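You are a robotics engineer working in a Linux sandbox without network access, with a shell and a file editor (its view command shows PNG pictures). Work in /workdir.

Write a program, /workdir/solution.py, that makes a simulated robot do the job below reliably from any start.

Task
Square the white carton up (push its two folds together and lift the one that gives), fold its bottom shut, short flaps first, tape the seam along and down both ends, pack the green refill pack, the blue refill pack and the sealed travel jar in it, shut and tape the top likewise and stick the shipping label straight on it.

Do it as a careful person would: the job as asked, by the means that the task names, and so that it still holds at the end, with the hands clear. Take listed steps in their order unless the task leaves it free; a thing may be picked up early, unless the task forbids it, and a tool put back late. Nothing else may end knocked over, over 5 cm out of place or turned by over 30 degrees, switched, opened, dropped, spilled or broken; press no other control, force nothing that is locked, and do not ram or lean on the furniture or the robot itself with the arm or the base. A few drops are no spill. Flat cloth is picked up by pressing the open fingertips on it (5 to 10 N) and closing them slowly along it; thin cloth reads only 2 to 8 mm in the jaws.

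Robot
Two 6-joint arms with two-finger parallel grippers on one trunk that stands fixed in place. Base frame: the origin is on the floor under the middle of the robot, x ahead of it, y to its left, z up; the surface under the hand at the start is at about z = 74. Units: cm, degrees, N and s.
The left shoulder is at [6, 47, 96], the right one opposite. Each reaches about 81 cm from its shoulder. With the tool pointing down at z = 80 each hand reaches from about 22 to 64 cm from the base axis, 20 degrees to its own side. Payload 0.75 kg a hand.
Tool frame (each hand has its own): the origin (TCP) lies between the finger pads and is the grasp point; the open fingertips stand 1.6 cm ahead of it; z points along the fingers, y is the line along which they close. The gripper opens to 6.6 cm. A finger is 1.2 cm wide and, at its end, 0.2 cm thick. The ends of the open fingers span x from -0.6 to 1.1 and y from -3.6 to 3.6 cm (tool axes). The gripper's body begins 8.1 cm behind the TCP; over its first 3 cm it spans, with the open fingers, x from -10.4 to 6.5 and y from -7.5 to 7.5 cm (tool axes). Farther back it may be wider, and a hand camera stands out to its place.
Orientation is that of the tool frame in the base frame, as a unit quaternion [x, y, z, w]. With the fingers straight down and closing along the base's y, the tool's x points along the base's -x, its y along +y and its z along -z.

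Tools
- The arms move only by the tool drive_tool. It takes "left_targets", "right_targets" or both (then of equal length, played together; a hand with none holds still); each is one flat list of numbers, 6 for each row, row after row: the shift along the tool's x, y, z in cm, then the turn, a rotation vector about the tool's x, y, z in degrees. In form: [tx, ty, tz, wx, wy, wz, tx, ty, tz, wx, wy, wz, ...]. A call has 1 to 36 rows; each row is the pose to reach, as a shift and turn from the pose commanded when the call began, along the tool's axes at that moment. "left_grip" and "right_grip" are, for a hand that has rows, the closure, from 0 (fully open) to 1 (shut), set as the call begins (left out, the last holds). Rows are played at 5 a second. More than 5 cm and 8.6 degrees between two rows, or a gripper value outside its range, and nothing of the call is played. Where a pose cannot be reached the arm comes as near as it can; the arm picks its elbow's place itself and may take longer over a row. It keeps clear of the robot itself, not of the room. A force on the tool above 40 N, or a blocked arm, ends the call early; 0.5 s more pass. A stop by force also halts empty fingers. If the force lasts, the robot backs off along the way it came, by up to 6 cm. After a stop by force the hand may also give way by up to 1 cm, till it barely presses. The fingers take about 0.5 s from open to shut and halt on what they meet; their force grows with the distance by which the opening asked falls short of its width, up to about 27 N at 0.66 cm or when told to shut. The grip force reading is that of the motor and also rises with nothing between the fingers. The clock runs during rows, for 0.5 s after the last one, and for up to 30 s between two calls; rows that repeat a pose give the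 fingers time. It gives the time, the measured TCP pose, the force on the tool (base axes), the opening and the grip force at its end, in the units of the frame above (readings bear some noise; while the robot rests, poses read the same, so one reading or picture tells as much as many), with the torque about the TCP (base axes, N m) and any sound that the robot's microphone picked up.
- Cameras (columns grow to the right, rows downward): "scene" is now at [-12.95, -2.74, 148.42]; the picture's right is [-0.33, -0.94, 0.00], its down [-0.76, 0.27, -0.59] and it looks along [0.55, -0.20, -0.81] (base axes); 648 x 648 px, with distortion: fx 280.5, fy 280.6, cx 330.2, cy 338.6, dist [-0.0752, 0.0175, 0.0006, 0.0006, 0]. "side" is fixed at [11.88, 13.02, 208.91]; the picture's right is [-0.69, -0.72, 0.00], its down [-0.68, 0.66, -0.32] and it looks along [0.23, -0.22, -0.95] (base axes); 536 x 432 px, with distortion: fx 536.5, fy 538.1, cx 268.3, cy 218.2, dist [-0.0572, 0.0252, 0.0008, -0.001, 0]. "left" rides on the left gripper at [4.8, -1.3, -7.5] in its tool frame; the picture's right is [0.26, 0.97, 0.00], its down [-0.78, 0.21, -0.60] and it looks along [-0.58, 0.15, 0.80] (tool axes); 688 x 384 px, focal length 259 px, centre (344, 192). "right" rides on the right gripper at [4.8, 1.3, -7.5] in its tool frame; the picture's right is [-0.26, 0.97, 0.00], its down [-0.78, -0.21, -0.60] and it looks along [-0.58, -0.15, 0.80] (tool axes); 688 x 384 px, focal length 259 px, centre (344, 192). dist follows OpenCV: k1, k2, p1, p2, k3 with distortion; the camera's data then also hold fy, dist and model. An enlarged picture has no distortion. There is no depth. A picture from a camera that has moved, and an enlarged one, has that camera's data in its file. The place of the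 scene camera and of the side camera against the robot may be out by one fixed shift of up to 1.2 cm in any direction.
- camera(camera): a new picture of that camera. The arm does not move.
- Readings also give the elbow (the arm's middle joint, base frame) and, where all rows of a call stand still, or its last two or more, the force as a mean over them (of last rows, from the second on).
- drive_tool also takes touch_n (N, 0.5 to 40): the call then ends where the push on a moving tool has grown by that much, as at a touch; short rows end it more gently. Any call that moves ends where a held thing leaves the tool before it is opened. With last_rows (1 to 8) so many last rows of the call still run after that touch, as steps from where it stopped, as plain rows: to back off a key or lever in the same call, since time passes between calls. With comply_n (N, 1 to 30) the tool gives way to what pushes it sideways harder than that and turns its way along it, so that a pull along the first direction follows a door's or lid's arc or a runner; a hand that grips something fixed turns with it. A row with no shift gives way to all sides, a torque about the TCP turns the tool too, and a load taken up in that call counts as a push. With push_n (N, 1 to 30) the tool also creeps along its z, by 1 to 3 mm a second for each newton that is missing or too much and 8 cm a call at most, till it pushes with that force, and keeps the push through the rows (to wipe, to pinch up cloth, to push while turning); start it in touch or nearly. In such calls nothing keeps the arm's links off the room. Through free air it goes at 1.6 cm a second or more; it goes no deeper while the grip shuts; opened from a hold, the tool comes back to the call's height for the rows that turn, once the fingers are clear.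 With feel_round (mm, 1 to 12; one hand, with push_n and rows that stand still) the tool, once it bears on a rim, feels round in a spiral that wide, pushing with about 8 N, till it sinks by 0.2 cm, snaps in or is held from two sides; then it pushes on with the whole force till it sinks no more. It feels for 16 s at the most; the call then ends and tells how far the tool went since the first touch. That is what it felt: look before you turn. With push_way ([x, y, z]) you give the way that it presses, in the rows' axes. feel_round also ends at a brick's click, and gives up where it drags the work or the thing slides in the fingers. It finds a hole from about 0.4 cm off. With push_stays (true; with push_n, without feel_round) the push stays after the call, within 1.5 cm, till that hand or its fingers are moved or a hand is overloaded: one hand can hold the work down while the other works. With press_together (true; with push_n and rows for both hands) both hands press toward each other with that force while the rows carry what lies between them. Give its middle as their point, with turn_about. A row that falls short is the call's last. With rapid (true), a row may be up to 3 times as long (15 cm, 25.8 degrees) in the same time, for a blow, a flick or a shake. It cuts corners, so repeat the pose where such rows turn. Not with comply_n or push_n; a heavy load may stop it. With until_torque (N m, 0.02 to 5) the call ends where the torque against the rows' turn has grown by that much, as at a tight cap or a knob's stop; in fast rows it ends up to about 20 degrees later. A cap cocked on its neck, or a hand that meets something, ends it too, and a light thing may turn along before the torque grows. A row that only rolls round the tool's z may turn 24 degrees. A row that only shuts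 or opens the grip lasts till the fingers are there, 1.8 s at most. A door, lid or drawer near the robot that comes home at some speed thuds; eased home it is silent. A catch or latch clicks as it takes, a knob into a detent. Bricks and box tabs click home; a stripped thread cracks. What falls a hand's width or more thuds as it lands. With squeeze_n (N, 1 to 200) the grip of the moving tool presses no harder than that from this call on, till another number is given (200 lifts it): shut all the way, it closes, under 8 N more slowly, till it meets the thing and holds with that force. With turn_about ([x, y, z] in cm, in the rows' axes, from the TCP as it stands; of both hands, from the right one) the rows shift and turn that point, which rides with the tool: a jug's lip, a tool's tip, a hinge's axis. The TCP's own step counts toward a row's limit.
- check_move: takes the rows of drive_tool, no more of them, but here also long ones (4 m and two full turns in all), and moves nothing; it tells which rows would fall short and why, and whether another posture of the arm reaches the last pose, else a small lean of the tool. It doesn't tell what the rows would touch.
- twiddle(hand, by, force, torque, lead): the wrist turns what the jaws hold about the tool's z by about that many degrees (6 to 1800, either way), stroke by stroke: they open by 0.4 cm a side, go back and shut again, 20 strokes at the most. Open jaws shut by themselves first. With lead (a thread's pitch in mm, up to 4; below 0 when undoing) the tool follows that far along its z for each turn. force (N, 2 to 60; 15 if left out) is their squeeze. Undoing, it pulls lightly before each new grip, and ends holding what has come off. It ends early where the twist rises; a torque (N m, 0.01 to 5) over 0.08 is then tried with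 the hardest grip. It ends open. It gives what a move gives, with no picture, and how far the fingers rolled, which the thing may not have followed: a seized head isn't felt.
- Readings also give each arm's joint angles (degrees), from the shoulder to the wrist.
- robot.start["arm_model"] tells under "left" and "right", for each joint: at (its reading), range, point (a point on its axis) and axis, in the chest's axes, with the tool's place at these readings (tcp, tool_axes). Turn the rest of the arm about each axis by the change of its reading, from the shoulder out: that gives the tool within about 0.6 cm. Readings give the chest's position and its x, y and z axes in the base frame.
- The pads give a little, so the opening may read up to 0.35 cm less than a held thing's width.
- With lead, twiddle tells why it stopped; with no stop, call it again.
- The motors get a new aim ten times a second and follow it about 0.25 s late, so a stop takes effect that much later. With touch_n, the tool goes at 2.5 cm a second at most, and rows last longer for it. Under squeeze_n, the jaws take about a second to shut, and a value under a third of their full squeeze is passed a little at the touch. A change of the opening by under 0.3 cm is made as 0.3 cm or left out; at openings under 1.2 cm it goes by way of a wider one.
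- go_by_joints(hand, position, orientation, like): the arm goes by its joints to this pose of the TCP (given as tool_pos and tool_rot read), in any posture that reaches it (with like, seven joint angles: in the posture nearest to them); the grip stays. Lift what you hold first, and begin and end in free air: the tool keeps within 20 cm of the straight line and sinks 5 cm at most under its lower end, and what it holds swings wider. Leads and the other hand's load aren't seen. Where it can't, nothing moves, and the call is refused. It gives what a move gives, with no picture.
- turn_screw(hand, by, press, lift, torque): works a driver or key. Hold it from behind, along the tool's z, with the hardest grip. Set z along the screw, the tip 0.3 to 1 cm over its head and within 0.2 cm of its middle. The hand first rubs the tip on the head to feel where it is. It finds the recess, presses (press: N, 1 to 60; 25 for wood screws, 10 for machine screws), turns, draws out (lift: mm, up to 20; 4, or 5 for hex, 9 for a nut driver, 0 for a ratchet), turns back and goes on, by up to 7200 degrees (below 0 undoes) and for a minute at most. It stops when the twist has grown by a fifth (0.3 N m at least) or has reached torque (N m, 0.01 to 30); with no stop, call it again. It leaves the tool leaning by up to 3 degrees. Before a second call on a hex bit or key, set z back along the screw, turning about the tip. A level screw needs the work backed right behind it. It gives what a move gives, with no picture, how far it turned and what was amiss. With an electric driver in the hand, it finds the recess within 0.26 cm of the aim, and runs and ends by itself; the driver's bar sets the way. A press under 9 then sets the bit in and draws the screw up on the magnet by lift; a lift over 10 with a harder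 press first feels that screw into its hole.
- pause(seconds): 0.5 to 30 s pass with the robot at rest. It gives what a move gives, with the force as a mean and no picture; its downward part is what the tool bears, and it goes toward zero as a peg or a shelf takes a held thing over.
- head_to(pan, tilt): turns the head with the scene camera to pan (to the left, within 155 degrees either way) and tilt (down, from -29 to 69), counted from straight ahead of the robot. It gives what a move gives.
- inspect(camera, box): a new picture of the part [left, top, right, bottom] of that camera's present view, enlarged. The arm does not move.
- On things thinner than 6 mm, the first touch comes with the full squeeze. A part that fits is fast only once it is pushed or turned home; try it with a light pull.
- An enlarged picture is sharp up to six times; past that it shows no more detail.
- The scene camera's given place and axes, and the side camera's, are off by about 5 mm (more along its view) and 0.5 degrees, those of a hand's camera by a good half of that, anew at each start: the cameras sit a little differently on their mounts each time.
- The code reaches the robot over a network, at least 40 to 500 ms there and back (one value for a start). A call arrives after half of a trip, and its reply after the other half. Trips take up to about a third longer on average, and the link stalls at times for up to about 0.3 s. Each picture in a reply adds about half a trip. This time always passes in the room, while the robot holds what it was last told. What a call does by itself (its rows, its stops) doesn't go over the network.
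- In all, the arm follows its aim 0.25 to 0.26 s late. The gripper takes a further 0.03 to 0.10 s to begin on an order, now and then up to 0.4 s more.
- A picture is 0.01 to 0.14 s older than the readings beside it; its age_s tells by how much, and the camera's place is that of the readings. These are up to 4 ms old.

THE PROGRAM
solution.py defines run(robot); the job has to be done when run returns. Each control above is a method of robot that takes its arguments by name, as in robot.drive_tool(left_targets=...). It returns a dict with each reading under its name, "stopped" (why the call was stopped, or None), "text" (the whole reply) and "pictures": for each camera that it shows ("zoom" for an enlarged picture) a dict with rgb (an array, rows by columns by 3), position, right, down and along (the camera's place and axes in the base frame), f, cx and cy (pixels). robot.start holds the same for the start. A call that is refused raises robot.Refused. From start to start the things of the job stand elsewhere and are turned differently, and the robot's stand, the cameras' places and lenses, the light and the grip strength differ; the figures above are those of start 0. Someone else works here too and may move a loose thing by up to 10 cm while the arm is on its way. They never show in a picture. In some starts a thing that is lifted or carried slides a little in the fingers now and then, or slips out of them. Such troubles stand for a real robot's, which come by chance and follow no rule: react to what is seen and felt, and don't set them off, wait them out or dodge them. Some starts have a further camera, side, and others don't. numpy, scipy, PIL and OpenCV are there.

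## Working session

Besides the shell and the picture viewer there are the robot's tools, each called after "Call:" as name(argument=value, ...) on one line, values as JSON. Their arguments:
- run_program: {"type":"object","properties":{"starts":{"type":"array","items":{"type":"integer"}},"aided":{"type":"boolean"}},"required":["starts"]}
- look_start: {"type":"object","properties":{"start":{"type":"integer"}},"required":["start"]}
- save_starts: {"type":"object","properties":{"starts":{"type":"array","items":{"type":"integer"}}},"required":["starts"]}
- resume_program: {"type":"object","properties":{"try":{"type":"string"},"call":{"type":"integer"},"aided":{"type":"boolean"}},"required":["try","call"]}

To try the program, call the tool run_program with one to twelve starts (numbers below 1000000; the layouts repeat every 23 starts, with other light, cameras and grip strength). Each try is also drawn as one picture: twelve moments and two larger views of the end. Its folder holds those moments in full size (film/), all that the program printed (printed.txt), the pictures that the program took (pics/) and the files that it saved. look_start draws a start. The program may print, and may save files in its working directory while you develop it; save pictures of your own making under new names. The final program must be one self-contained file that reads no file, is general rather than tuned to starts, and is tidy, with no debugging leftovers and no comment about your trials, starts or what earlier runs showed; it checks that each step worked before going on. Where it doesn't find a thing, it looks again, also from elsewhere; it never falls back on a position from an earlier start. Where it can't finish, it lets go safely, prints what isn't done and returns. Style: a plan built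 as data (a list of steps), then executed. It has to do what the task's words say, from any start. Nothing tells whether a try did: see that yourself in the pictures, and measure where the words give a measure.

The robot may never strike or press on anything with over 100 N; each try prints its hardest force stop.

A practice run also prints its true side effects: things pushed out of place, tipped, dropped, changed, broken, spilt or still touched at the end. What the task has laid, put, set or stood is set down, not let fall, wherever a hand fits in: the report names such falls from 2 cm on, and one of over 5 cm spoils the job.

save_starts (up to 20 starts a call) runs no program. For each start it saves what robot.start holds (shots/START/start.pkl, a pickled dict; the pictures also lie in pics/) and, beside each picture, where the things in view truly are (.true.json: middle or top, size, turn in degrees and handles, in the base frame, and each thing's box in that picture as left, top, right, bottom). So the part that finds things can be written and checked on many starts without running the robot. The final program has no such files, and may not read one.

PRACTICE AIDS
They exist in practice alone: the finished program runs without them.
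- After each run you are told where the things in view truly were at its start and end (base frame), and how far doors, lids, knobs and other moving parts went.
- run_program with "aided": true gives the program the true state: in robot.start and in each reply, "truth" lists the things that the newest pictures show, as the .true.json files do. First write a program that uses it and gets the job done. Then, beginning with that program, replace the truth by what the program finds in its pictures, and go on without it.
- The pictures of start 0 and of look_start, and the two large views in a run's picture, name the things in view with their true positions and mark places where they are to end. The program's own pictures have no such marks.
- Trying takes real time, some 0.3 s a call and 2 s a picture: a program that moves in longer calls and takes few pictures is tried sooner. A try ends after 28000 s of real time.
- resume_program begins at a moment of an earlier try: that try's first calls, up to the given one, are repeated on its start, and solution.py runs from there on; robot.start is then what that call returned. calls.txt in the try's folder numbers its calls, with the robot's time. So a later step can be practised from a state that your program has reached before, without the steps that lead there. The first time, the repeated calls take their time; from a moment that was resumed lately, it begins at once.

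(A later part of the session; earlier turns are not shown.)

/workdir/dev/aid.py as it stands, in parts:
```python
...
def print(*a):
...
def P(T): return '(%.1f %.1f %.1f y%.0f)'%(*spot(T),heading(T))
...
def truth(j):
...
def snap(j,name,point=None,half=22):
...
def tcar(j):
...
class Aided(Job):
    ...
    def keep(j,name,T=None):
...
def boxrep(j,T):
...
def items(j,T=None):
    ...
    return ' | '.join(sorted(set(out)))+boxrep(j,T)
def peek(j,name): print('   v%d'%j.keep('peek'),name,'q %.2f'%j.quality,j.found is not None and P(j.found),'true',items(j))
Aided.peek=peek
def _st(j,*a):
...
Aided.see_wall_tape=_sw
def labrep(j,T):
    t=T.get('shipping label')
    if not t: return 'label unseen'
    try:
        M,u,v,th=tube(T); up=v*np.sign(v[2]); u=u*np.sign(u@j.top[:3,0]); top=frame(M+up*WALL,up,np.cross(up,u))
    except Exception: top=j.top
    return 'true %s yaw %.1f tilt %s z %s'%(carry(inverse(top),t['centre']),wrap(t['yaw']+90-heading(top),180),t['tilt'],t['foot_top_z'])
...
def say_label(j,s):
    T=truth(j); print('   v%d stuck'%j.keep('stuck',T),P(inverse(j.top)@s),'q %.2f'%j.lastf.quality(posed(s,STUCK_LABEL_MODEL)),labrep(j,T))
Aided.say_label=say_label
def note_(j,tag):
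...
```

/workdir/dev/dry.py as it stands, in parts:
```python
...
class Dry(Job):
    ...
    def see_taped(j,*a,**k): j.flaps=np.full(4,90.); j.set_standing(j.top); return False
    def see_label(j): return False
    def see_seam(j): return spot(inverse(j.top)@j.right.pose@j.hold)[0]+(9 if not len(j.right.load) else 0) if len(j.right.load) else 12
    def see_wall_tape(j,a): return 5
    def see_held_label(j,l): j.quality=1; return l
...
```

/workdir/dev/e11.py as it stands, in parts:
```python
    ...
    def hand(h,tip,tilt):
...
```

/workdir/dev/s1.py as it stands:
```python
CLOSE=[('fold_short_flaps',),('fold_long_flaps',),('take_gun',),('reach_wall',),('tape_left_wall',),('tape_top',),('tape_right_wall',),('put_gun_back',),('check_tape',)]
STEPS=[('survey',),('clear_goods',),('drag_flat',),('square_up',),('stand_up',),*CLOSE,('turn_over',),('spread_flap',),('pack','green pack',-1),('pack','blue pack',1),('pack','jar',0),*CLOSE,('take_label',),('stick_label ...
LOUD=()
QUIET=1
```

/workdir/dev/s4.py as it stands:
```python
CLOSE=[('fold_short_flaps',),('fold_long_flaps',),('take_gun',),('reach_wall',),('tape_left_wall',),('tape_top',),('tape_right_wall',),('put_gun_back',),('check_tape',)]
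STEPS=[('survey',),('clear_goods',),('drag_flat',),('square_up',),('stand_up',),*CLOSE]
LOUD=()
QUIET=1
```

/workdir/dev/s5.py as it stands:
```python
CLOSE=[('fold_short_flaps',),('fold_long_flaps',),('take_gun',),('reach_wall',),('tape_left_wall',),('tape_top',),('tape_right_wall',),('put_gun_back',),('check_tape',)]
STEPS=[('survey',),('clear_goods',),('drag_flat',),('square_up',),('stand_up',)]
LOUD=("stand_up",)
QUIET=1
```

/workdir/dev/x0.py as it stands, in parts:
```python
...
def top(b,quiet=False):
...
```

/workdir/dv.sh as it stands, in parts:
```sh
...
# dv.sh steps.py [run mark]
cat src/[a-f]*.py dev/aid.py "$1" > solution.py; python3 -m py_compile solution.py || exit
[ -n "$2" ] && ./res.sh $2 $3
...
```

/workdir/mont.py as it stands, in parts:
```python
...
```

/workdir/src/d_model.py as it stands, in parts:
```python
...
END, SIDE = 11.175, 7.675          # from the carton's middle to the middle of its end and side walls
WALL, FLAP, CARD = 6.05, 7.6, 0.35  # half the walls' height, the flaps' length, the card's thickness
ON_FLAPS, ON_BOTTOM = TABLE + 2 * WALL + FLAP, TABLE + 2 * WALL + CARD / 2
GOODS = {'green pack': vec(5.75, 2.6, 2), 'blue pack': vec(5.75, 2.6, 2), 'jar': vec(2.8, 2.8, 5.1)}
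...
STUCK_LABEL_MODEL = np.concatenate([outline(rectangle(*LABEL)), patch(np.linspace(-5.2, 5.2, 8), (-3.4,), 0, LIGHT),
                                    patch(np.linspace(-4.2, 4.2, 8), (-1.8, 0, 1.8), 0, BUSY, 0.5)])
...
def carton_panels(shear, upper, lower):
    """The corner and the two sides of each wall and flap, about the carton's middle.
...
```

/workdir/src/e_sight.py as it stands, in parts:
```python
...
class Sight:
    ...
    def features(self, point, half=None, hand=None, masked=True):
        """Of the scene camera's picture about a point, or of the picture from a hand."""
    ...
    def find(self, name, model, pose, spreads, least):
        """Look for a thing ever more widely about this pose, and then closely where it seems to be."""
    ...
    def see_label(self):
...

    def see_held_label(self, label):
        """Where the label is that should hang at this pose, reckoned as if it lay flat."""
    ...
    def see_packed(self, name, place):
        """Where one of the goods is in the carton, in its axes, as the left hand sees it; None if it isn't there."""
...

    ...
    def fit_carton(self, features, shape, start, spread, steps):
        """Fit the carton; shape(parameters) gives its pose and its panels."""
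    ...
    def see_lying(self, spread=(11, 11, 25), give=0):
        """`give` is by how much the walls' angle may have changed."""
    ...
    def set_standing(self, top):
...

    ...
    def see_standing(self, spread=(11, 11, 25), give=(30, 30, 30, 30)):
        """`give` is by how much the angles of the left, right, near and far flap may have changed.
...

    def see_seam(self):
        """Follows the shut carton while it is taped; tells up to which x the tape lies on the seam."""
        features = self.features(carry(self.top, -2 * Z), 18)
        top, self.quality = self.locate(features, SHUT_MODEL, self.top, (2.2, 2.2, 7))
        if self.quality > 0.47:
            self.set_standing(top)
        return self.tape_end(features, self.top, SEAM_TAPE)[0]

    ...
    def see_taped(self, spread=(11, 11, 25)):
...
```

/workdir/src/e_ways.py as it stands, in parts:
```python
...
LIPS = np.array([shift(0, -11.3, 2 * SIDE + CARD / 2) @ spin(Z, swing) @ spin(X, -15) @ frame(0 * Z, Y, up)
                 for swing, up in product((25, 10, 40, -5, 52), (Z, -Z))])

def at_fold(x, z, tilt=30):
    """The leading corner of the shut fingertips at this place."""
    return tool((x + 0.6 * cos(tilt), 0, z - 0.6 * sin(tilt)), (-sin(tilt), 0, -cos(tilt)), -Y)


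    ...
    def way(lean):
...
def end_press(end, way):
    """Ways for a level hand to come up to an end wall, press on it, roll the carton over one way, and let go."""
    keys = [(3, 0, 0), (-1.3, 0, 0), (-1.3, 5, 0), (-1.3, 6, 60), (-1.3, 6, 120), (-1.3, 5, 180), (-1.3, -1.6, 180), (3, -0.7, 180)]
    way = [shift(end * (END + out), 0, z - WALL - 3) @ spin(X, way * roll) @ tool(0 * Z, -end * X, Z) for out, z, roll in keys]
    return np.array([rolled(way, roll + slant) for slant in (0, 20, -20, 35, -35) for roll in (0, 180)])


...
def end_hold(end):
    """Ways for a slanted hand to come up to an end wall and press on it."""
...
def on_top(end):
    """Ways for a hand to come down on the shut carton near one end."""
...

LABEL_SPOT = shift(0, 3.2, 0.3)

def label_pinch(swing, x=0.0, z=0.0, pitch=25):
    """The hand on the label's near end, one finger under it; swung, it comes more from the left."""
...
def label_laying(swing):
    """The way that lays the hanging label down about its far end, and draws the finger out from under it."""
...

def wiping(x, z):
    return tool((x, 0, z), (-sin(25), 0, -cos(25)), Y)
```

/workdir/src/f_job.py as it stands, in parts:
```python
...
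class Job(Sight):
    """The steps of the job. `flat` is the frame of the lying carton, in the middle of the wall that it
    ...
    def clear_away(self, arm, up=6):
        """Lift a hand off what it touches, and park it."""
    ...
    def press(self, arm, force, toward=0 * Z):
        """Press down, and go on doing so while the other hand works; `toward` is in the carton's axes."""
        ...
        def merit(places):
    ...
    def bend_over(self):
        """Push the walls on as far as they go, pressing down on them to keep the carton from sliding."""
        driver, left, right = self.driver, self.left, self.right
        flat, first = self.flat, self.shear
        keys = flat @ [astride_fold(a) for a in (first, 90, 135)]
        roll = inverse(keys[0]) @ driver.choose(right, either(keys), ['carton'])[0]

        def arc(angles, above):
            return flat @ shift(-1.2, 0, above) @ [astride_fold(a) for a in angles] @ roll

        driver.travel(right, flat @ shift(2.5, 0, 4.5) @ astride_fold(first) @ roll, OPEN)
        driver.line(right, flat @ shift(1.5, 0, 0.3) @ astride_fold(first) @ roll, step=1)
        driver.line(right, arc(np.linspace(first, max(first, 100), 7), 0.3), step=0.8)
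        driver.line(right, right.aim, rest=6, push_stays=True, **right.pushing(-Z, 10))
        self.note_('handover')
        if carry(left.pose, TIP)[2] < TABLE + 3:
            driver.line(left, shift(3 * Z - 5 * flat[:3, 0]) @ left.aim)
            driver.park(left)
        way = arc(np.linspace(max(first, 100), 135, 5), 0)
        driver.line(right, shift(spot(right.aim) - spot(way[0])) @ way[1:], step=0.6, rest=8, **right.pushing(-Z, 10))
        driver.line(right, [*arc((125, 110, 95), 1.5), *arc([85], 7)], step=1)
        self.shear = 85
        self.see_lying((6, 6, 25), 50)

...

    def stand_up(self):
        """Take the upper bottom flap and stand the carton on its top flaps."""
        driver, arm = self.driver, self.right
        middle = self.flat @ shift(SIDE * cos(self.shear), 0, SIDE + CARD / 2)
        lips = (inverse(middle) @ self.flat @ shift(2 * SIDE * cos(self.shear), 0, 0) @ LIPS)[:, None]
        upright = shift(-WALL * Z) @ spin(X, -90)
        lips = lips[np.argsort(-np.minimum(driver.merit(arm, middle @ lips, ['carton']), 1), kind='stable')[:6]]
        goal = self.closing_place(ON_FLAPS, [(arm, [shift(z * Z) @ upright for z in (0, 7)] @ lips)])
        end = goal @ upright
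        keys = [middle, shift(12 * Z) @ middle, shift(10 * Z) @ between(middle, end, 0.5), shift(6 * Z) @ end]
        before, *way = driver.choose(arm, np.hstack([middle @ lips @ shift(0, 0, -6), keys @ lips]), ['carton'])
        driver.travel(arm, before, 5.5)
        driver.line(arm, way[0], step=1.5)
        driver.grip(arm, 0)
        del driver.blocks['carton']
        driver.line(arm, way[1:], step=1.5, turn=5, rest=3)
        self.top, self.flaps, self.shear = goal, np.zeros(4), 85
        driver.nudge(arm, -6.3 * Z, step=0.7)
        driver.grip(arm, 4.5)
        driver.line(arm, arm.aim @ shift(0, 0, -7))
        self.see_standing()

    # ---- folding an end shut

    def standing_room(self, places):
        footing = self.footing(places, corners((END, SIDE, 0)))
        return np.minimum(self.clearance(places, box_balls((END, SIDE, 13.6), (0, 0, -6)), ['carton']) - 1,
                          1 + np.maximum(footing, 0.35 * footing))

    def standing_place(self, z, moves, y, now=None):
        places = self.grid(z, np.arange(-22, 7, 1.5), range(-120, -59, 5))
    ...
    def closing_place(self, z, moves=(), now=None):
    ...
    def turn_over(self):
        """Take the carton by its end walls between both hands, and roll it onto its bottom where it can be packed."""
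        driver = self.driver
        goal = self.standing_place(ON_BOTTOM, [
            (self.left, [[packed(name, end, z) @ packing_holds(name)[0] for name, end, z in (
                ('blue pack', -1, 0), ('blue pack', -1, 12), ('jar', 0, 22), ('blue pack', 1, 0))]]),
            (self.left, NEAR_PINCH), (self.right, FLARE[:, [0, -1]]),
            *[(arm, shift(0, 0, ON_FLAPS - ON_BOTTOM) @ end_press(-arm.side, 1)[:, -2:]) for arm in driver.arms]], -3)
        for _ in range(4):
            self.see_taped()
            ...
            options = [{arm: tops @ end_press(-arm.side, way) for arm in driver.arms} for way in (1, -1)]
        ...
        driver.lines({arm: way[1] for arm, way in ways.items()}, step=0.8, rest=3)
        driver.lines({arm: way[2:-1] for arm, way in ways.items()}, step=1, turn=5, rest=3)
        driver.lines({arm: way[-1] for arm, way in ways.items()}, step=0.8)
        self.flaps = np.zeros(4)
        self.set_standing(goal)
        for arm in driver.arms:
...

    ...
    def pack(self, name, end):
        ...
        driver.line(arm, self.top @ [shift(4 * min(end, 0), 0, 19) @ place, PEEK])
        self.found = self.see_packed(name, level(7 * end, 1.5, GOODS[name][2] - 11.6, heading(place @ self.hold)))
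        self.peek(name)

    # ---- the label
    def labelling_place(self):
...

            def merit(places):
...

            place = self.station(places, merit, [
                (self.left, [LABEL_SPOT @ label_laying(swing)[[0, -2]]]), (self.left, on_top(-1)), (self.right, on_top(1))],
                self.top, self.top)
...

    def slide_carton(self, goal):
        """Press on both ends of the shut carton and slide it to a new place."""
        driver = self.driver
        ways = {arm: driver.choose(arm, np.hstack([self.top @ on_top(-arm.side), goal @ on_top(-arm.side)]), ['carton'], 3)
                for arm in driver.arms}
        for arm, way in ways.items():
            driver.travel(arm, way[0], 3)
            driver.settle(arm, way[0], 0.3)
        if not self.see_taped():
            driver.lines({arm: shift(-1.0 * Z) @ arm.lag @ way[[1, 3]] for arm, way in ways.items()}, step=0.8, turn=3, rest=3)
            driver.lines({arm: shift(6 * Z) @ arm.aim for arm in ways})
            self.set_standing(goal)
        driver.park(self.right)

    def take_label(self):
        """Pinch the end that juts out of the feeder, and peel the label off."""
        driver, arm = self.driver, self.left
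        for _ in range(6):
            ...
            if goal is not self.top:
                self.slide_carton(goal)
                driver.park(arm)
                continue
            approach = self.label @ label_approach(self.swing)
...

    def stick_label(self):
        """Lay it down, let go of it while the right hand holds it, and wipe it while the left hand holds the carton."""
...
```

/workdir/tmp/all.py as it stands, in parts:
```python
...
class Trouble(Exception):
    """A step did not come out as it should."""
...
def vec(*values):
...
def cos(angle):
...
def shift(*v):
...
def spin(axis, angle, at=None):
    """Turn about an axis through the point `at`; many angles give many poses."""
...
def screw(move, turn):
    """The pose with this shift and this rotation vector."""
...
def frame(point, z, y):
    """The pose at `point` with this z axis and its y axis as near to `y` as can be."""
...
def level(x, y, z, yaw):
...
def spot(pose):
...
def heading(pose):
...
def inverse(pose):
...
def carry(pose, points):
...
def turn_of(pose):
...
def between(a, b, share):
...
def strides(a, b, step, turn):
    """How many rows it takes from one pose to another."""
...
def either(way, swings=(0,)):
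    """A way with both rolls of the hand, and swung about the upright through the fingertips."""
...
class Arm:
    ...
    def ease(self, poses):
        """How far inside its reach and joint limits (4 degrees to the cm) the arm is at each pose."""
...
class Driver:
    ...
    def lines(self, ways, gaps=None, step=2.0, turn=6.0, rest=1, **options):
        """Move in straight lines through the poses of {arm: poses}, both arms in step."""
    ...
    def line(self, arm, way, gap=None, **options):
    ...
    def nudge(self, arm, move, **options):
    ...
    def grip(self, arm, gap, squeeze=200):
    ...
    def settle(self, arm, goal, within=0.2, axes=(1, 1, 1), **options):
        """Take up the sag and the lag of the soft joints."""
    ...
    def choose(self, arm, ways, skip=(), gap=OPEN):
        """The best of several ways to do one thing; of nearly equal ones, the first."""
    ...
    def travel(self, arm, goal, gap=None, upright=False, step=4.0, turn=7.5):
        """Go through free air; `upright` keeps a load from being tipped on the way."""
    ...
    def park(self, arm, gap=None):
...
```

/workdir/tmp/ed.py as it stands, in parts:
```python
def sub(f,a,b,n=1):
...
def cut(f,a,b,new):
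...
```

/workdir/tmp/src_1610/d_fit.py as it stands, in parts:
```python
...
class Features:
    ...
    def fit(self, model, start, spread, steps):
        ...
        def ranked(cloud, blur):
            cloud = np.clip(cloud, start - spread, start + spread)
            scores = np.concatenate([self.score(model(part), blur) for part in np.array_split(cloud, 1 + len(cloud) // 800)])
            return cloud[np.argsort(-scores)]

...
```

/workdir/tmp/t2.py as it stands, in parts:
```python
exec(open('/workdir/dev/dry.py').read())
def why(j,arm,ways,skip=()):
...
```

Call:
resume_program(try="132_start1066", call=150, aided=true)

```text
start 1066: the program ran to its end; ended at 347 s after 10 calls; force stops 0; side effects: order box front bottom is still touched; picture: runs/135_start1066/film.png
truly, at the start (base frame, cm): white carton middle [49.0, -15.4, 74.2], turned -83.0 degrees; refill pack middle [28.0, 1.1, 76.0], turned -72.0 degrees; white carton inside top [43.6, -16.0, 81.8], turned -83.0 degrees; refill pack middle [37.4, 7.6, 76.0], turned -89.0 degrees; sealed travel jar middle [37.5, 25.2, 79.1], turned -176.0 degrees; shipping label middle [47.3, 14.7, 81.5], turned -108.0 degrees; white carton left bottom flap middle [39.2, -13.0, 74.8], turned to 0.0 degrees (shut 90.0, open 0.0); white carton front bottom flap middle [39.2, -16.6, 74.2], turned to 0.0 degrees (shut 90.0, open 0.0); white carton left wall middle [48.6, -11.9, 74.8], turned to 2.0 degrees (shut 90.0, open 0.0); label feeder middle [49.8, 13.9, 77.7], turned -108.0 degrees; white carton back bottom flap middle [41.0, -31.5, 75.1], turned to 0.0 degrees (shut 90.0, open 0.0); white carton back wall middle [50.8, -30.3, 75.1], turned to 178.0 degrees (shut 90.0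, open 0.0); white carton left top flap middle [58.0, -10.8, 74.8], turned to 0.0 degrees (shut 90.0, open 0.0); white carton front top flap middle [58.8, -14.2, 74.2], turned to 0.0 degrees (shut 90.0, open 0.0); white carton back top flap middle [60.6, -29.1, 75.1], turned to 0.0 degrees (shut 90.0, open 0.0)
truly, at the end (base frame, cm): white carton middle [27.4, -10.4, 94.1], turned -95.0 degrees; refill pack middle [33.8, 37.4, 76.0], turned 0.0 degrees; white carton inside top [36.7, -11.2, 92.3], turned -95.0 degrees; refill pack middle [48.2, 37.5, 76.0], turned -1.0 degrees; sealed travel jar middle [60.3, 37.4, 79.1], turned -176.0 degrees; shipping label middle [47.3, 14.7, 81.5], turned -108.0 degrees; white carton front bottom flap middle [34.5, -11.0, 101.0], turned to -1.0 degrees (shut 90.0, open 0.0); white carton right bottom flap middle [38.3, -24.3, 95.3], turned to -0.9 degrees (shut 90.0, open 0.0); white carton back bottom flap middle [44.6, -15.3, 90.2], turned to 0.9 degrees (shut 90.0, open 0.0); white carton left bottom flap middle [40.3, -2.0, 95.2], turned to 0.0 degrees (shut 90.0, open 0.0); white carton right wall middle [31.5, -23.7, 88.7], turned to 76.7 degrees (shut 90.0, open 0.0); white carton back wall middle [37.5, -14.7, 83.3], turned to 103.3 degrees (shut 90.0, open 0.0); white carton left wall middle [33.5, -1.4, 88.6], turned to 76.7 degrees (shut 90.0, open 0.0); white carton front top flap middle [20.3, -9.8, 87.2], turned to -0.0 degrees (shut 90.0, open 0.0); white carton right top flap middle [24.7, -23.1, 82.1], turned to 0.0 degrees (shut 90.0, open 0.0); white carton back top flap middle [30.3, -14.1, 76.6], turned to 3.1 degrees (shut 90.0, open 0.0)
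truly, parts that move: white carton left bottom flap turns from 90 (shut) to 0 (open) degrees: 0 at the start, 0 to 0 on the way, 0 at the end; white carton front bottom flap turns from 90 (shut) to 0 (open) degrees: 0 at the start, -1 to 0.2 on the way, -1 at the end; white carton left wall turns from 90 (shut) to 0 (open) degrees: 2 at the start, 2 to 135 on the way, 76.7 at the end; white carton back bottom flap turns from 90 (shut) to 0 (open) degrees: 0 at the start, -8.3 to 13.4 on the way, 0.9 at the end; white carton back wall turns from 90 (shut) to 0 (open) degrees: 178 at the start, 45 to 178 on the way, 103.3 at the end; white carton left top flap turns from 90 (shut) to 0 (open) degrees: 0 at the start, 0 to 0 on the way, 0 at the end; white carton front top flap turns from 90 (shut) to 0 (open) degrees: 0 at the start, 0 to 9 on the way, -0 at the end; white carton back top flap turns from 90 (shut) to 0 (open) degrees: 0 at the start, 0 to 3.8 on the way, 3.1 at the end
```

```bash
cd /workdir; cut -c1-170 runs/135*/log.txt; python3 mont.py tmp/m.png 4 300 $(ls runs/135*/film/* | sed -n '4,11p')
```

```text
     [151] r tip [  2.9 -15.   16.4] err [-0.1  0.  -0.3] F [-0.4  0.6  3.2] w 5.5 
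     [153] r tip [ 0.6 -9.8 15.4] err [ 0.  -0.1  0.2] F [ 5.2 -3.3  2. ] w 5.5 
     [154] r tip [ 0.2 -9.6 16.2] err [-0.4  0.2  1.1] F [ 4.1 -2.   8.1] w 0.3 
     [155] r tip [ 1.8 -1.1 29.4] err [ 0.3 -0.1 -0. ] F [  6.3 -11.6  -6. ] w 0.2 
     [156] r tip [0.7 8.4 4.3] err [0.6 1.  0.9] F [0.1 6.5 8. ] w 0.2 
     [157] r tip [0.4 7.6 3.6] err [0.3 0.3 0.2] F [-3.8  5.3  3. ] w 4.5 
     [158] r tip [3.1 9.  8.6] err [ 0.1 -0.  -1. ] F [-0.4 -0.6 -5.5] w 4.5 
   v15 top (35.3 -10.1 93.7 y-89) sh 90 [ 2.  6. 11. 21.] q 0.33 true (36.8 -12.9 y-95) z 92.9 tilt 46 sh 77 bbf=0 fbf=-1 lbf=0 rbf=0
#5 stand_up done: call 160 t=346 cpu 5 margin 1.2 rss 314
(1920, 600)
```

View /workdir/tmp/m.png

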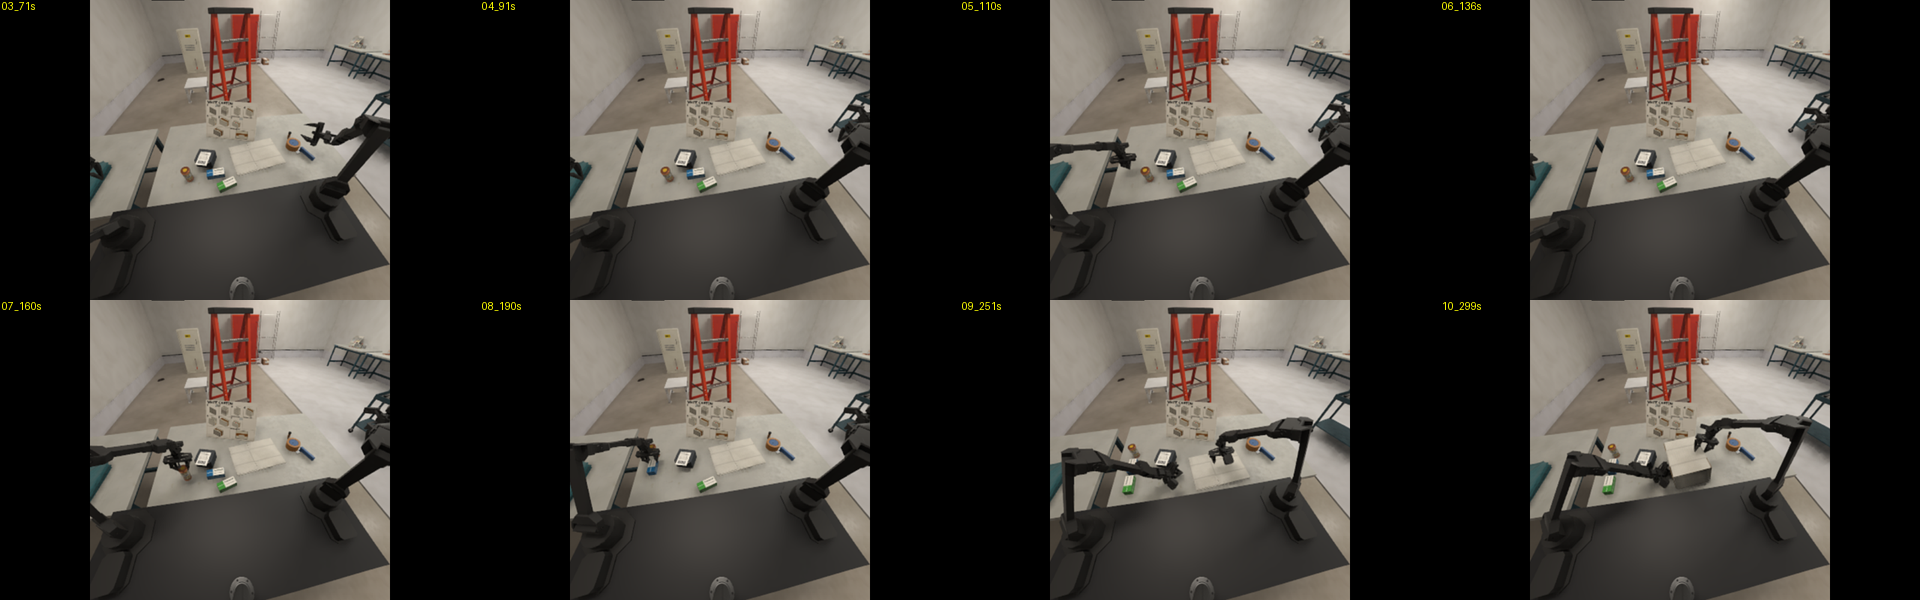

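```bash
cd /workdir; python3 - <<'P'
exec(open('tmp/ed.py').read())
cut('src/e_ways.py','LIPS = ','def at_fold','''LIPS, HANGING_LIPS = (np.array([shift(0, -11.3, 2 * SIDE + CARD / 2) @ spin(Z, swing) @ spin(X, -dip) @ frame(0 * Z, Y, up)
                                for swing, up in product((25, 10, 40, -5, 52), (Z, -Z))]) for dip in (15, 5))


''')
cut('src/f_job.py','    def stand_up','    # ---- folding an end','''    def stand_up(self):
        """Take the upper bottom flap and stand the carton on its top flaps."""
        driver, arm = self.driver, self.right
        self.see_lying()
        middle = self.flat @ shift(SIDE * cos(self.shear), 0, SIDE + CARD / 2)
        lips, hanging = (shift(SIDE * cos(self.shear), 0, -SIDE - CARD / 2) @ way[:, None] for way in (LIPS, HANGING_LIPS))
        upright = shift(-WALL * Z) @ spin(X, -90)
        handy = np.argsort(-np.minimum(driver.merit(arm, middle @ lips, ['carton']), 1), kind='stable')[:6]
        goal = self.closing_place(ON_FLAPS, [(arm, [shift(z * Z) @ upright for z in (0, 7)] @ hanging[handy])])
        end = goal @ upright
        keys = [middle, shift(12 * Z) @ middle, shift(10 * Z) @ between(middle, end, 0.5)]
        before, *way = driver.choose(arm, np.hstack([middle @ lips @ shift(0, 0, -6), keys @ lips, shift(6 * Z) @ end @ hanging]), ['carton'])
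        driver.travel(arm, before, 5.5)
        if self.see_lying():
            raise Trouble('the carton has moved')
        driver.line(arm, way[0], step=1.5)
        driver.grip(arm, 0)
        del driver.blocks['carton']
        driver.line(arm, way[1:], step=1.5, turn=5, rest=3)
        self.top, self.flaps, self.shear = goal, np.zeros(4), 85
        driver.nudge(arm, -6 * Z, step=0.7)
        driver.grip(arm, 4.5)
        driver.line(arm, arm.aim @ shift(0, 0, -7))
        self.see_standing()

''')
P
sed 's/^LOUD=.*/LOUD=("turn_over",)/; s/,\*CLOSE\]/,*CLOSE,("turn_over",)]/' dev/s4.py > dev/s5.py; ./dv.sh dev/s5.py 132_start1065 14
```

```text
132_start1065 call 306
```

Call:
resume_program(try="132_start1065", call=306, aided=true)

```text
start 1065: the program ran to its end; ended at 703 s after 18 calls; force stops 1, the hardest at 44 N; side effects: none; picture: runs/136_start1065/film.png
truly, at the start (base frame, cm): white carton middle [42.5, -16.9, 74.2], turned -96.0 degrees; refill pack middle [26.9, 6.0, 76.0], turned -102.0 degrees; white carton inside top [37.1, -16.4, 81.8], turned -96.0 degrees; refill pack middle [37.2, 5.2, 76.0], turned -70.0 degrees; sealed travel jar middle [33.4, 33.1, 79.1], turned -39.0 degrees; shipping label middle [47.2, 9.1, 81.5], turned -84.0 degrees; label feeder middle [49.8, 9.4, 77.7], turned -84.0 degrees; white carton left bottom flap middle [33.4, -12.5, 74.8], turned to 0.0 degrees (shut 90.0, open 0.0); white carton front bottom flap middle [32.6, -16.0, 74.2], turned to 0.0 degrees (shut 90.0, open 0.0); white carton back bottom flap middle [31.2, -30.9, 75.1], turned to 0.0 degrees (shut 90.0, open 0.0); white carton left wall middle [42.8, -13.4, 74.8], turned to 2.0 degrees (shut 90.0,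 open 0.0); white carton back wall middle [41.0, -31.8, 75.1], turned to 178.0 degrees (shut 90.0, open 0.0); white carton left top flap middle [52.3, -14.3, 74.8], turned to 0.0 degrees (shut 90.0, open 0.0); white carton front top flap middle [52.3, -17.9, 74.2], turned to 0.0 degrees (shut 90.0, open 0.0); white carton back top flap middle [50.9, -32.8, 75.1], turned to 0.0 degrees (shut 90.0, open 0.0)
truly, at the end (base frame, cm): white carton middle [39.2, 2.1, 87.6], turned -90.0 degrees; refill pack middle [50.7, 37.9, 76.0], turned -1.0 degrees; white carton inside top [35.8, 2.1, 78.9], turned -90.0 degrees; refill pack middle [29.3, 38.0, 76.0], turned 179.0 degrees; sealed travel jar middle [60.3, 37.8, 79.1], turned -39.0 degrees; shipping label middle [47.2, 9.1, 81.5], turned -84.0 degrees; blue tape gun middle [42.4, -55.9, 76.9], turned 7.0 degrees; white carton left top flap middle [27.5, 13.1, 91.3], turned to 0.0 degrees (shut 90.0, open 0.0)
truly, parts that move: white carton left bottom flap turns from 90 (shut) to 0 (open) degrees: 0 at the start, -0.5 to 169.3 on the way, 102.4 at the end; white carton front bottom flap turns from 90 (shut) to 0 (open) degrees: 0 at the start, 0 to 91 on the way, 90.9 at the end; white carton back bottom flap turns from 90 (shut) to 0 (open) degrees: 0 at the start, -9.4 to 91.3 on the way, 90.6 at the end; white carton left wall turns from 90 (shut) to 0 (open) degrees: 2 at the start, 2 to 135 on the way, 89.1 at the end; white carton back wall turns from 90 (shut) to 0 (open) degrees: 178 at the start, 45 to 178 on the way, 90.9 at the end; white carton left top flap turns from 90 (shut) to 0 (open) degrees: 0 at the start, 0 to 0 on the way, 0 at the end; white carton front top flap turns from 90 (shut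) to 0 (open) degrees: 0 at the start, -1.7 to 6.7 on the way, -0.2 at the end; white carton back top flap turns from 90 (shut) to 0 (open) degrees: 0 at the start, -3.8 to 5.2 on the way, 1.2 at the end
TROUBLE 14 turn_over [] Trouble('the carton is not to be seen') [('turn_over', 1898), ('see_standing', 2158), ('see_standing', 1122)] call 323
```

```bash
cd /workdir; cut -c1-230 runs/136*/log.txt
```

```text
   v38 taped (29.8 -12.8 93.7 y-93) q 0.77 10.5 
     [308] l tip [-14.2   0.1  -9. ] err [-0.   0.1  0.1] F [-3.8 -2.7  4.5] w 4.0 
     [309] r tip [14.2  0.6 -8.9] err [-0.   0.6  0.2] F [0.5 3.4 3.1] w 4.0 
     [310] r tip [14.1 -0.  -9.1] err [-0.   0.6  0.2] F [-0.4  3.5  1.7] w 4.0 
   v39 taped (29.8 -12.8 93.7 y-93) q 0.78 10.5  || box [-0.1 -0.2 -0. ] y0 t0 bbf=90 fbf=91
     [312] l tip [-11.5   2.3  -9.2] err [-1.6  2.2 -0.1] F [-24.   -7.1  10.3] w 4.0 r tip [11.4  1.4 -9.2] err [ 1.5  1.3 -0.1] F [19.5 -4.3  1.7] w 4.0 
   [314 drive_tool] row 17 (left hand): F at 44 N (the readings are from after the stop);  []
     [314] l tip [-26.3   1.6  -8.6] err [0. 0. 0.] F [ 1.7  4.  -9.1] w 4.0 r tip [-3.3  2.7 -8.8] err [-0. -0.  0.] F [ -2.2   3.3 -10.2] w 4.0 STOP
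     [315] l tip [-28.9  -0.1  -9.1] err [0.1 0.2 0.6] F [3.  2.8 1.9] w 3.6 r tip [-0.9  1.1 -9. ] err [-0.2  0.2  0.7] F [-1.8  1.8  1. ] w 4.0 
     [316] l tip [-14.2   0.1   3.9] err [-0.   0.1  0.3] F [ 1.2  4.8 -9.3] w 3.6 
     [317] l tip [-50.3  -9.2  20.4] err [-0.3 -0.1  0.3] F [ 0.3  0.2 -5.7] w 3.6 
     [319] r tip [14.1  0.1  3.6] err [-0.1  0.1 -0.1] F [-2.1  3.9 -8.9] w 4.0 
     [320] r tip [72.2 -8.9 20. ] err [ 0.3  0.1 -0.1] F [ 1.8  2.2 -5.1] w 4.0 
   v40 top (30.7 2.0 86.3 y-90) sh 90 [0. 0. 0. 0.] q 0.24 
TROUBLE 14 turn_over [] Trouble('the carton is not to be seen') [('turn_over', 1898), ('see_standing', 2158), ('see_standing', 1122)] call 323
   at l tip [ 21.7  52.  106.7] err [0.1 0.  0.3] F [2.1 1.7 1.1] w 3.6 ease 6.9
   at r tip [ 21.7 -70.2 106.4] err [ 0.  -0.2 -0. ] F [ 4.5 -6.9  4.3] w 3.96 ease 8.3
```

```bash
cd /workdir; python3 - <<'P'
exec(open('tmp/ed.py').read())
sub('src/e_sight.py','    def see_seam(self):','''    def see_carried(self, axis):
        """The open carton between both hands, near this pose of the line through them; it may have rolled about it."""
        def pose(params):
            return axis @ screw(params[..., [3, 0, 0]] * (X + Y), params[..., [1, 1, 2]] * (X + Z))

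        def shape(params):
            return pose(params) @ shift(-3 * Z), carton_panels(90 + 0 * params[..., 0], np.zeros(4), np.full(4, 90))

        found, self.quality = self.fit_carton(self.features(spot(axis), 24), shape, np.zeros(4), (5, 50, 8, 2), (1, 5, 4, 1))
        return pose(found)

    def see_seam(self):''')
sub('src/e_ways.py','''    keys = [(3, 0, 0), (-1.3, 0, 0), (-1.3, 5, 0), (-1.3, 6, 60), (-1.3, 6, 120), (-1.3, 5, 180), (-1.3, -1.6, 180), (3, -0.7, 180)]''',
'''    keys = [(3, 0, 0), (-1.1, 0, 0), (-1.1, 6, 0), (-1.1, 8, 60), (-1.1, 8, 120), (-1.1, 5, 180), (-1.1, -1.4, 180), (3, -0.7, 180)]''')
cut('src/f_job.py','''        driver.lines({arm: way[2:-1] for arm''','''        self.flaps = np.zeros(4)
        self.set_standing(goal)''','''        driver.lines({arm: way[2:-2] for arm, way in ways.items()}, step=1, turn=5, rest=3)
        hover = goal @ shift(0, 0, 6.4 + 3 - WALL)
        for _ in range(3):
            seen = self.see_carried(hover)
            if self.quality < 0.3 or strides(seen, hover, 1, 4) < 1:
                break
            mends = [hover @ spin(X, share * turn_of(inverse(hover) @ seen)[0]) @ inverse(seen) for share in (0, 0.3, 0.6, 1)]
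            mend = max(mends, key=lambda mend: min(0, *(arm.ease(mend @ arm.aim) for arm in ways)))
            driver.lines({arm: mend @ arm.aim for arm in ways}, step=1, turn=4, rest=3)
        driver.lines({arm: shift(-6.4 * Z) @ arm.aim for arm in ways}, step=1, rest=3)
        driver.lines({arm: shift(0.7 * Z) @ arm.aim @ shift(-4.1 * Z) for arm in ways}, step=0.8)
''')
cut('src/f_job.py','    def slide_carton','    def take_label','''    def slide_carton(self, goal):
        """Take the shut carton by its end walls between both hands, and slide it to a new place."""
        driver = self.driver
        ways = {arm: driver.choose(arm, np.hstack([self.top @ end_hold(-arm.side), goal @ end_hold(-arm.side)[:, ::-1]]), ['carton'], 5)
                for arm in driver.arms}
        for arm, way in ways.items():
            driver.travel(arm, way[0], 5)
            driver.settle(arm, way[0], 0.3)
        if not self.see_taped():
            driver.lines({arm: arm.lag @ way[1] for arm, way in ways.items()}, step=0.8, rest=3)
            driver.lines({arm: shift(0.6 * Z + spot(arm.lag) * X) @ way[2] for arm, way in ways.items()}, step=0.8, turn=3, rest=3)
            driver.lines({arm: way[3] for arm, way in ways.items()}, step=1)
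            self.set_standing(goal)
        for arm in driver.arms:
            driver.park(arm)

''')
sub('src/f_job.py','''                self.slide_carton(goal)
                driver.park(arm)
''','''                self.slide_carton(goal)
''')
sub('src/f_job.py',"(self.left, on_top(-1)), (self.right, on_top(1))],","(self.right, on_top(1)),\n                *[(arm, end_hold(-arm.side)[:, :1]) for arm in driver.arms]],")
sub('dev/aid.py','def labrep(j,T):','''def _sc(j,a):
    r=Job.see_carried(j,a); M,u,v,th,T=tcar(j); print('   v%d carried'%j.keep('carried',T),'q %.2f'%j.quality,spot(inverse(a)@r),turn_of(inverse(a)@r),'true',None if M is None else (carry(inverse(a),M+3*v*np.sign(v[2])),v@a[:3,:3]*57)); return r
Aided.see_carried=_sc
def labrep(j,T):''')
sub('dev/dry.py',"    def see_label(j): return False\n","    def see_label(j): return False\n    def see_carried(j,a): j.quality=1; return a\n")
P
S="[0,2]" ./dry.sh tmp/t.py 300; sed 's/^LOUD=.*/LOUD=("stick_label",)/' dev/s1.py > dev/s5.py; cat >> dev/s5.py <<'E'
_pr=Job.press
def pr(j,arm,*a):
    _pr(j,arm,*a); T=truth(j); print('PRESS',arm.name,labrep(j,T),boxrep(j,T)); snap(j,'press',half=14)
    if arm is j.left: raise Trouble('stop')
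Job.press=pr
E
./dv.sh dev/s5.py 132_start1063 29
```

```text
 0 e25 drag_ m0.8 stand m0.8 fold_ m0.8 turn_ m1.5 fold_ m1.1 take_ m2.4 t958 cpu21
 2 e24 drag_ m0.8 stand m1.1 fold_ m1.1 turn_ m1.5 fold_ m0.9 take_ m2.5 t914 cpu15
99 rss 173
99 rss 173
132_start1063 call 507
```

Call:
resume_program(try="132_start1063", call=507, aided=true)

```text
start 1063: the program ran to its end; ended at 1228 s after 26 calls; force stops 0; side effects: order label is still touched; order box front top is still touched; picture: runs/137_start1063/film.png
truly, at the start (base frame, cm): white carton middle [34.3, -11.2, 74.2], turned -75.0 degrees; refill pack middle [30.2, 9.3, 76.0], turned 61.0 degrees; white carton inside top [29.0, -12.6, 81.8], turned -75.0 degrees; refill pack middle [44.9, 11.0, 76.0], turned 69.0 degrees; sealed travel jar middle [34.4, 22.8, 79.1], turned 20.0 degrees; shipping label middle [58.3, 9.5, 81.5], turned -66.0 degrees; white carton left wall middle [33.5, -7.8, 74.8], turned to 2.0 degrees (shut 90.0, open 0.0); white carton left bottom flap middle [24.3, -10.2, 74.8], turned to 0.0 degrees (shut 90.0, open 0.0); white carton front bottom flap middle [24.8, -13.7, 74.2], turned to 0.0 degrees (shut 90.0, open 0.0); white carton left top flap middle [42.6, -5.5, 74.8], turned to 0.0 degrees (shut 90.0, open 0.0); white carton back wall middle [38.1, -25.7, 75.1], turned to 178.0 degrees (shut 90.0, open 0.0); white carton back bottom flap middle [28.5, -28.2, 75.1], turned to 0.0 degrees (shut 90.0, open 0.0); white carton front top flap middle [43.9, -8.8, 74.2], turned to 0.0 degrees (shut 90.0, open 0.0); white carton back top flap middle [47.7, -23.3, 75.1], turned to 0.0 degrees (shut 90.0, open 0.0); label feeder middle [60.6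, 10.5, 77.7], turned -66.0 degrees
truly, at the end (base frame, cm): white carton middle [40.4, -18.5, 80.2], turned -101.0 degrees; refill pack middle [32.9, -10.4, 76.7], turned -13.0 degrees; refill pack middle [31.7, -24.4, 76.7], turned -5.0 degrees; sealed travel jar middle [34.3, -18.4, 79.5], turned 9.0 degrees; shipping label middle [37.5, -17.7, 86.5], turned 167.0 degrees; white carton front top flap middle [36.6, -17.8, 86.2], turned to 90.7 degrees (shut 90.0, open 0.0); white carton right top flap middle [31.3, -24.5, 85.4], turned to 97.7 degrees (shut 90.0, open 0.0); white carton left top flap middle [34.2, -10.0, 85.4], turned to 97.7 degrees (shut 90.0, open 0.0); white carton back top flap middle [29.0, -16.7, 86.3], turned to 90.6 degrees (shut 90.0, open 0.0); white carton left wall middle [34.8, -6.3, 80.2], turned to 88.8 degrees (shut 90.0, open 0.0); white carton right wall middle [30.7, -28.2, 80.2], turned to 88.8 degrees (shut 90.0, open 0.0); white carton back wall middle [25.2, -16.0, 80.3], turned to 91.2 degrees (shut 90.0, open 0.0); white carton front bottom flap middle [36.6, -17.8, 74.2], turned to 90.0 degrees (shut 90.0, open 0.0); white carton left bottom flap middle [34.2, -10.0, 74.5], turned to 89.7 degrees (shut 90.0, open 0.0); white carton back bottom flap middle [28.9, -16.7, 74.2], turned to 90.0 degrees (shut 90.0, open 0.0); label feeder middle [60.6, 10.5, 77.7], turned -66.0 degrees
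truly, parts that move: white carton left wall turns from 90 (shut) to 0 (open) degrees: 2 at the start, 2 to 135 on the way, 88.8 at the end; white carton left bottom flap turns from 90 (shut) to 0 (open) degrees: 0 at the start, 0 to 172 on the way, 89.7 at the end; white carton front bottom flap turns from 90 (shut) to 0 (open) degrees: 0 at the start, -0.4 to 90.9 on the way, 90 at the end; white carton left top flap turns from 90 (shut) to 0 (open) degrees: 0 at the start, -1.5 to 160.9 on the way, 97.7 at the end; white carton back wall turns from 90 (shut) to 0 (open) degrees: 178 at the start, 45 to 178 on the way, 91.2 at the end; white carton back bottom flap turns from 90 (shut) to 0 (open) degrees: 0 at the start, -3.4 to 91.1 on the way, 90 at the end; white carton front top flap turns from 90 (shut) to 0 (open) degrees: 0 at the start, -81.3 to 91 on the way, 90.7 at the end; white carton back top flap turns from 90 (shut) to 0 (open) degrees: 0 at the start, -4.1 to 90.8 on the way, 90.6 at the end
TROUBLE 29 stick_label [] Trouble('stop') [('stick_label', 2070), ('pr', 2281)] call 532
```

```bash
cd /workdir; tail -22 runs/137*/log.txt | cut -c1-150; python3 mont.py tmp/m.png 2 450 runs/137*/v*_press.png
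```

```text
   v73 held label q 0.72 (0.6 -0.5 0.0 y3) true [1. 3. 6.] yaw -0.6 tilt 39 z [88.9, 95.5]
     [513] l tip [-2.7  3.8  8.6] err [-0.1 -0.1  0.1] F [-11.8 -14.9   0.4] w 0.0 
   v74 held label q 0.90 (-0.6 0.1 0.0 y-3) true [0.5 3.5 6. ] yaw -2.6 tilt 39 z [88.9, 95.5]
     [515] l tip [-2.3  3.8  7.1] err [-0.1  0.1 -1.6] F [12.4 14.4 -3.2] w 0.0 
   v75 held label q 0.73 (0.1 -1.1 0.0 y3) true [0.8 3.5 4.5] yaw -0.6 tilt 40 z [87.3, 94.1]
     [517] l tip [-2.2  4.6 10.4] err [-0.  -0.2  0. ] F [-14.3 -16.6   0. ] w 0.0 
     [518] l tip [-2.5  5.2  6. ] err [-0.1  0.1 -0. ] F [-4.9 -5.5  1.8] w 0.0 
     [519] l tip [-3.2  4.5  2.6] err [ 0.  -0.4 -1.8] F [15.9 18.9 -5.7] w 0.0 
     [520] l tip [-4.1  5.3  2.7] err [-0.1 -0.1 -1.8] F [15.9 18.4 -5.1] w 0.0 
     [521] l tip [-4.4  5.   1.4] err [-0.3 -0.1 -1.4] F [13.  15.3 -5.2] w 0.0 
     [522] r tip [3.1 3.2 5.5] err [ 0.1 -0.1  0.2] F [-0.2  1.1  3.5] w 4.0 
     [523] r tip [2.9 3.2 2.2] err [ 0.  -0.1  0.1] F [-0.4  1.2  5.1] w 4.0 
     [524] r tip [3.  3.1 0.5] err [-0.  -0.1  0.3] F [0.1 1.1 5.2] w 4.0 
     [525] r tip [2.9 3.2 0.4] err [-0.1 -0.1  0.4] F [ 1.  -1.2 11.2] w 4.0 
PRESS right true [-0.1  4.8  1.2] yaw -2.6 tilt 1 z [86.4, 88.6]  || box [-0.1 -0.1 -0. ] y-0 t0 btf=90 ftf=90
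     [528] l tip [-4.3  4.9  1.6] err [-0.2 -0.2 -1.1] F [11.1 13.2 -4. ] w 1.2 
     [529] l tip [-8.6  4.9  0.8] err [ 0.3 -0.5 -1.2] F [13.2 13.5 -4.8] w 1.2 
     [530] l tip [-8.6  5.6  0.7] err [0.3 0.2 0.4] F [-11.5 -11.7  16.3] w 1.0 
PRESS left true [-0.5  4.7  0.2] yaw -2.0 tilt 1 z [86.4, 86.7]  || box [-0.1 -0.   0. ] y-1 t0 btf=90 ftf=90
TROUBLE 29 stick_label [] Trouble('stop') [('stick_label', 2070), ('pr', 2281)] call 532
   at l tip [39.8 -9.9 87. ] err [ 0.1 -0.3  0.4] F [-9.5 13.4 16.3] w 1.02 ease 4.8
   at r tip [ 35.5 -20.8  86.7] err [0.1 0.1 0.4] F [-0.7 -1.2 11.1] w 3.96 ease 7.2
(900, 450)
```

View /workdir/tmp/m.png

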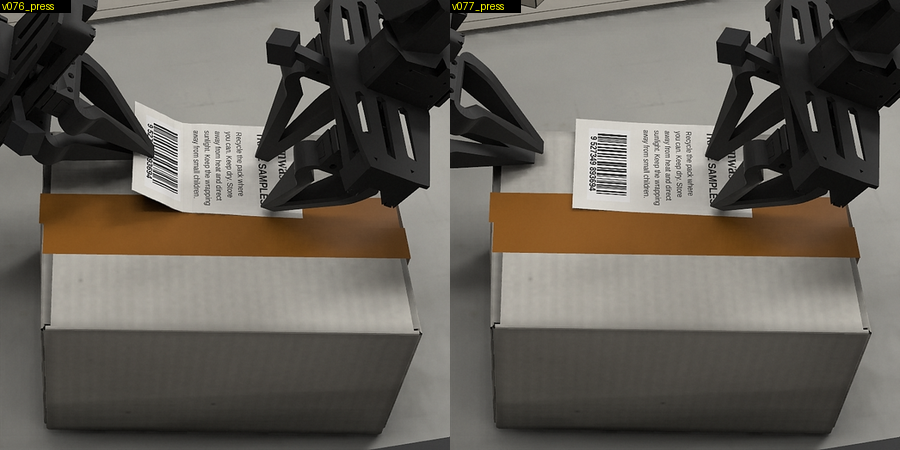

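```bash
cd /workdir; python3 - <<'P'
exec(open('tmp/ed.py').read())
sub('src/d_fit.py','len(cloud) // 800','len(cloud) // 250')
sub('src/e_ways.py','LABEL_SPOT = shift(0, 3.2, 0.3)','LABEL_SPOT = shift(0, 2.9, 0.3)')
sub('src/e_ways.py','def wiping(x, z):','def dabbing(x, z):')
cut('src/f_job.py','    def stick_label',None,'''    def lay_label(self):
        """Turn the hanging label straight, and lay it down."""
        driver, arm = self.driver, self.left
        for _ in range(4):
            if not self.see_taped():
                break
            driver.line(arm, self.top @ LABEL_SPOT @ label_pinch(self.swing, 2, 11))
        place, way = self.top @ LABEL_SPOT, label_laying(self.swing)
        driver.settle(arm, place @ way[0], 0.2)
        for _ in range(4):
            hanging = shift(spot(arm.pose - place @ way[0]) * Z) @ self.top @ LABEL_SPOT @ shift(2, 0, 8.5)
            seen = self.see_held_label(hanging)
            if self.quality < 0.3 or strides(seen, hanging, 0.4, 1.2) < 1:
                break
            place = hanging @ inverse(seen) @ shift(spot(arm.pose - place @ way[0]) * (X + Y)) @ place
            driver.line(arm, hanging @ inverse(seen) @ arm.aim, turn=3, rest=3)
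        for pose in place @ way[1:-1]:
            driver.line(arm, shift(spot(arm.lag) * vec(1, 1, 0.6)) @ pose, step=0.5)

    def dab(self, x):
        """Press on the label with both fingertips of the right hand."""
        driver, arm, place = self.driver, self.right, self.top @ LABEL_SPOT
        above, on = driver.choose(arm, either(place @ [dabbing(x, z) for z in (3.5, 0)]), ['carton'], 4)
        driver.travel(arm, above, 4)
        driver.line(arm, shift(spot(arm.lag) * (X + Y)) @ on, step=0.8)
        self.press(arm, 9)

    def press_label(self):
        """Let go of the label while the right hand holds it, and press it on all along."""
        driver, left, right = self.driver, self.left, self.right
        self.dab(2)
        driver.grip(left, 1.2)
        driver.nudge(left, self.top[:3, :3] @ (-5.5, 0, 0), step=0.6)
        driver.nudge(left, self.top[:3, :3] @ (-6, 0, 5), step=1)
        driver.park(left)
        for x in 4.3, 0, -2.2, -4.3:
            driver.nudge(right, 4 * Z)
            self.dab(x)
        self.clear_away(right)
        self.see_taped()
        place = self.top @ LABEL_SPOT
        self.stuck = self.find('label on the carton', STUCK_LABEL_MODEL, place, [(3, 3, 20)], 0.4)
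        if strides(place, self.stuck, 2.5, 5) > 1:
            raise Trouble('the label is not straight')
''')
sub('dev/aid.py','Aided.say_label=say_label','''def _pl(j):
    try: Job.press_label(j)
    finally:
        if hasattr(j,'stuck'): say_label(j,j.stuck)
Aided.press_label=_pl''')
sub('dev/s1.py',"('stick_label',)","('lay_label',),('press_label',)")
sub('tmp/t.py',"('stick_label',)","('lay_label',),('press_label',)")
sub('dev/aid.py',"def peek(j,name): print('   v%d'%j.keep('peek'),name,'q %.2f'%j.quality,j.found is not None and P(j.found),'true',items(j))\nAided.peek=peek","""def _sp(j,name,place):
    r=Job.see_packed(j,name,place); print('   v%d'%j.keep('peek'),name,'q %.2f'%j.quality,r is not None and P(r),'true',items(j)); return r
Aided.see_packed=_sp""")
sub('src/f_job.py',"        self.note_('handover')\n","")
sub('src/f_job.py',"""        self.found = self.see_packed(name, level(7 * end, 1.5, GOODS[name][2] - 11.6, heading(place @ self.hold)))
        self.peek(name)
""","""        if self.see_packed(name, level(7 * end, 1.5, GOODS[name][2] - 11.6, heading(place @ self.hold))) is None:
            raise Trouble(f'the {name} is not in its place in the carton')
""")
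P
grep -h peek -r runs/132*/log.txt | head -0; grep -h -E '^   v[0-9]+ (green pack|blue pack|jar) q' runs/132*/log.txt | cut -c1-62; ./dry.sh tmp/t.py 330 | cut -c1-8,9-400 | awk '{ if (index($0,"!!")) print; else ok=ok" "$1 } END {print "ok:",ok}'
```

```text
   v43 green pack q 0.79 (-6.7 0.8 -9.6 y84) true [-7.2 -0.  -
   v46 blue pack q 0.84 (6.9 1.0 -9.6 y-86) true [ 6.5  0.3 -9
   v49 jar q 0.80 (0.2 2.2 -6.5 y90) true [ 6.4  0.3 -9.6] y-8
   v42 green pack q 0.73 (-7.3 -0.2 -9.6 y86) true [-7.5 -0.8 
   v45 blue pack q 0.87 (7.1 1.0 -9.6 y95) true [ 7.1  0.3 -9.
   v48 jar q 0.73 (0.7 2.1 -6.5 y90) true [ 1.   1.6 -6.6] y-7
   v47 green pack q 0.64 (-7.5 1.2 -9.6 y86) true [-7.1  1.2 -
   v50 blue pack q 0.87 (7.3 1.0 -9.6 y93) true [ 7.5  1.2 -9.
   v53 jar q 0.80 (-0.5 2.8 -6.5 y90) true [ 7.3  1.1 -9.6] y-
10 e22 drag_ m0.1 stand m1.2 fold_ m1.2 turn_ m0.4 fold_ m0.6 !!take_label[]: no free way for the left arm [2037, 420] t841 cpu35
13 e31 !!clear_goods[]: the goods could not be moved out of the way [1468] t237 cpu2
19 e22 drag_ m-0.3 !!square_up[]: the left arm cannot reach far enough [1560, 61, 1518, 318, 315, 312, 282] t94 cpu3
ok:  0 1 2 3 4 5 6 7 8 9 11 12 14 15 16 17 18 20 21 22 99 99
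```

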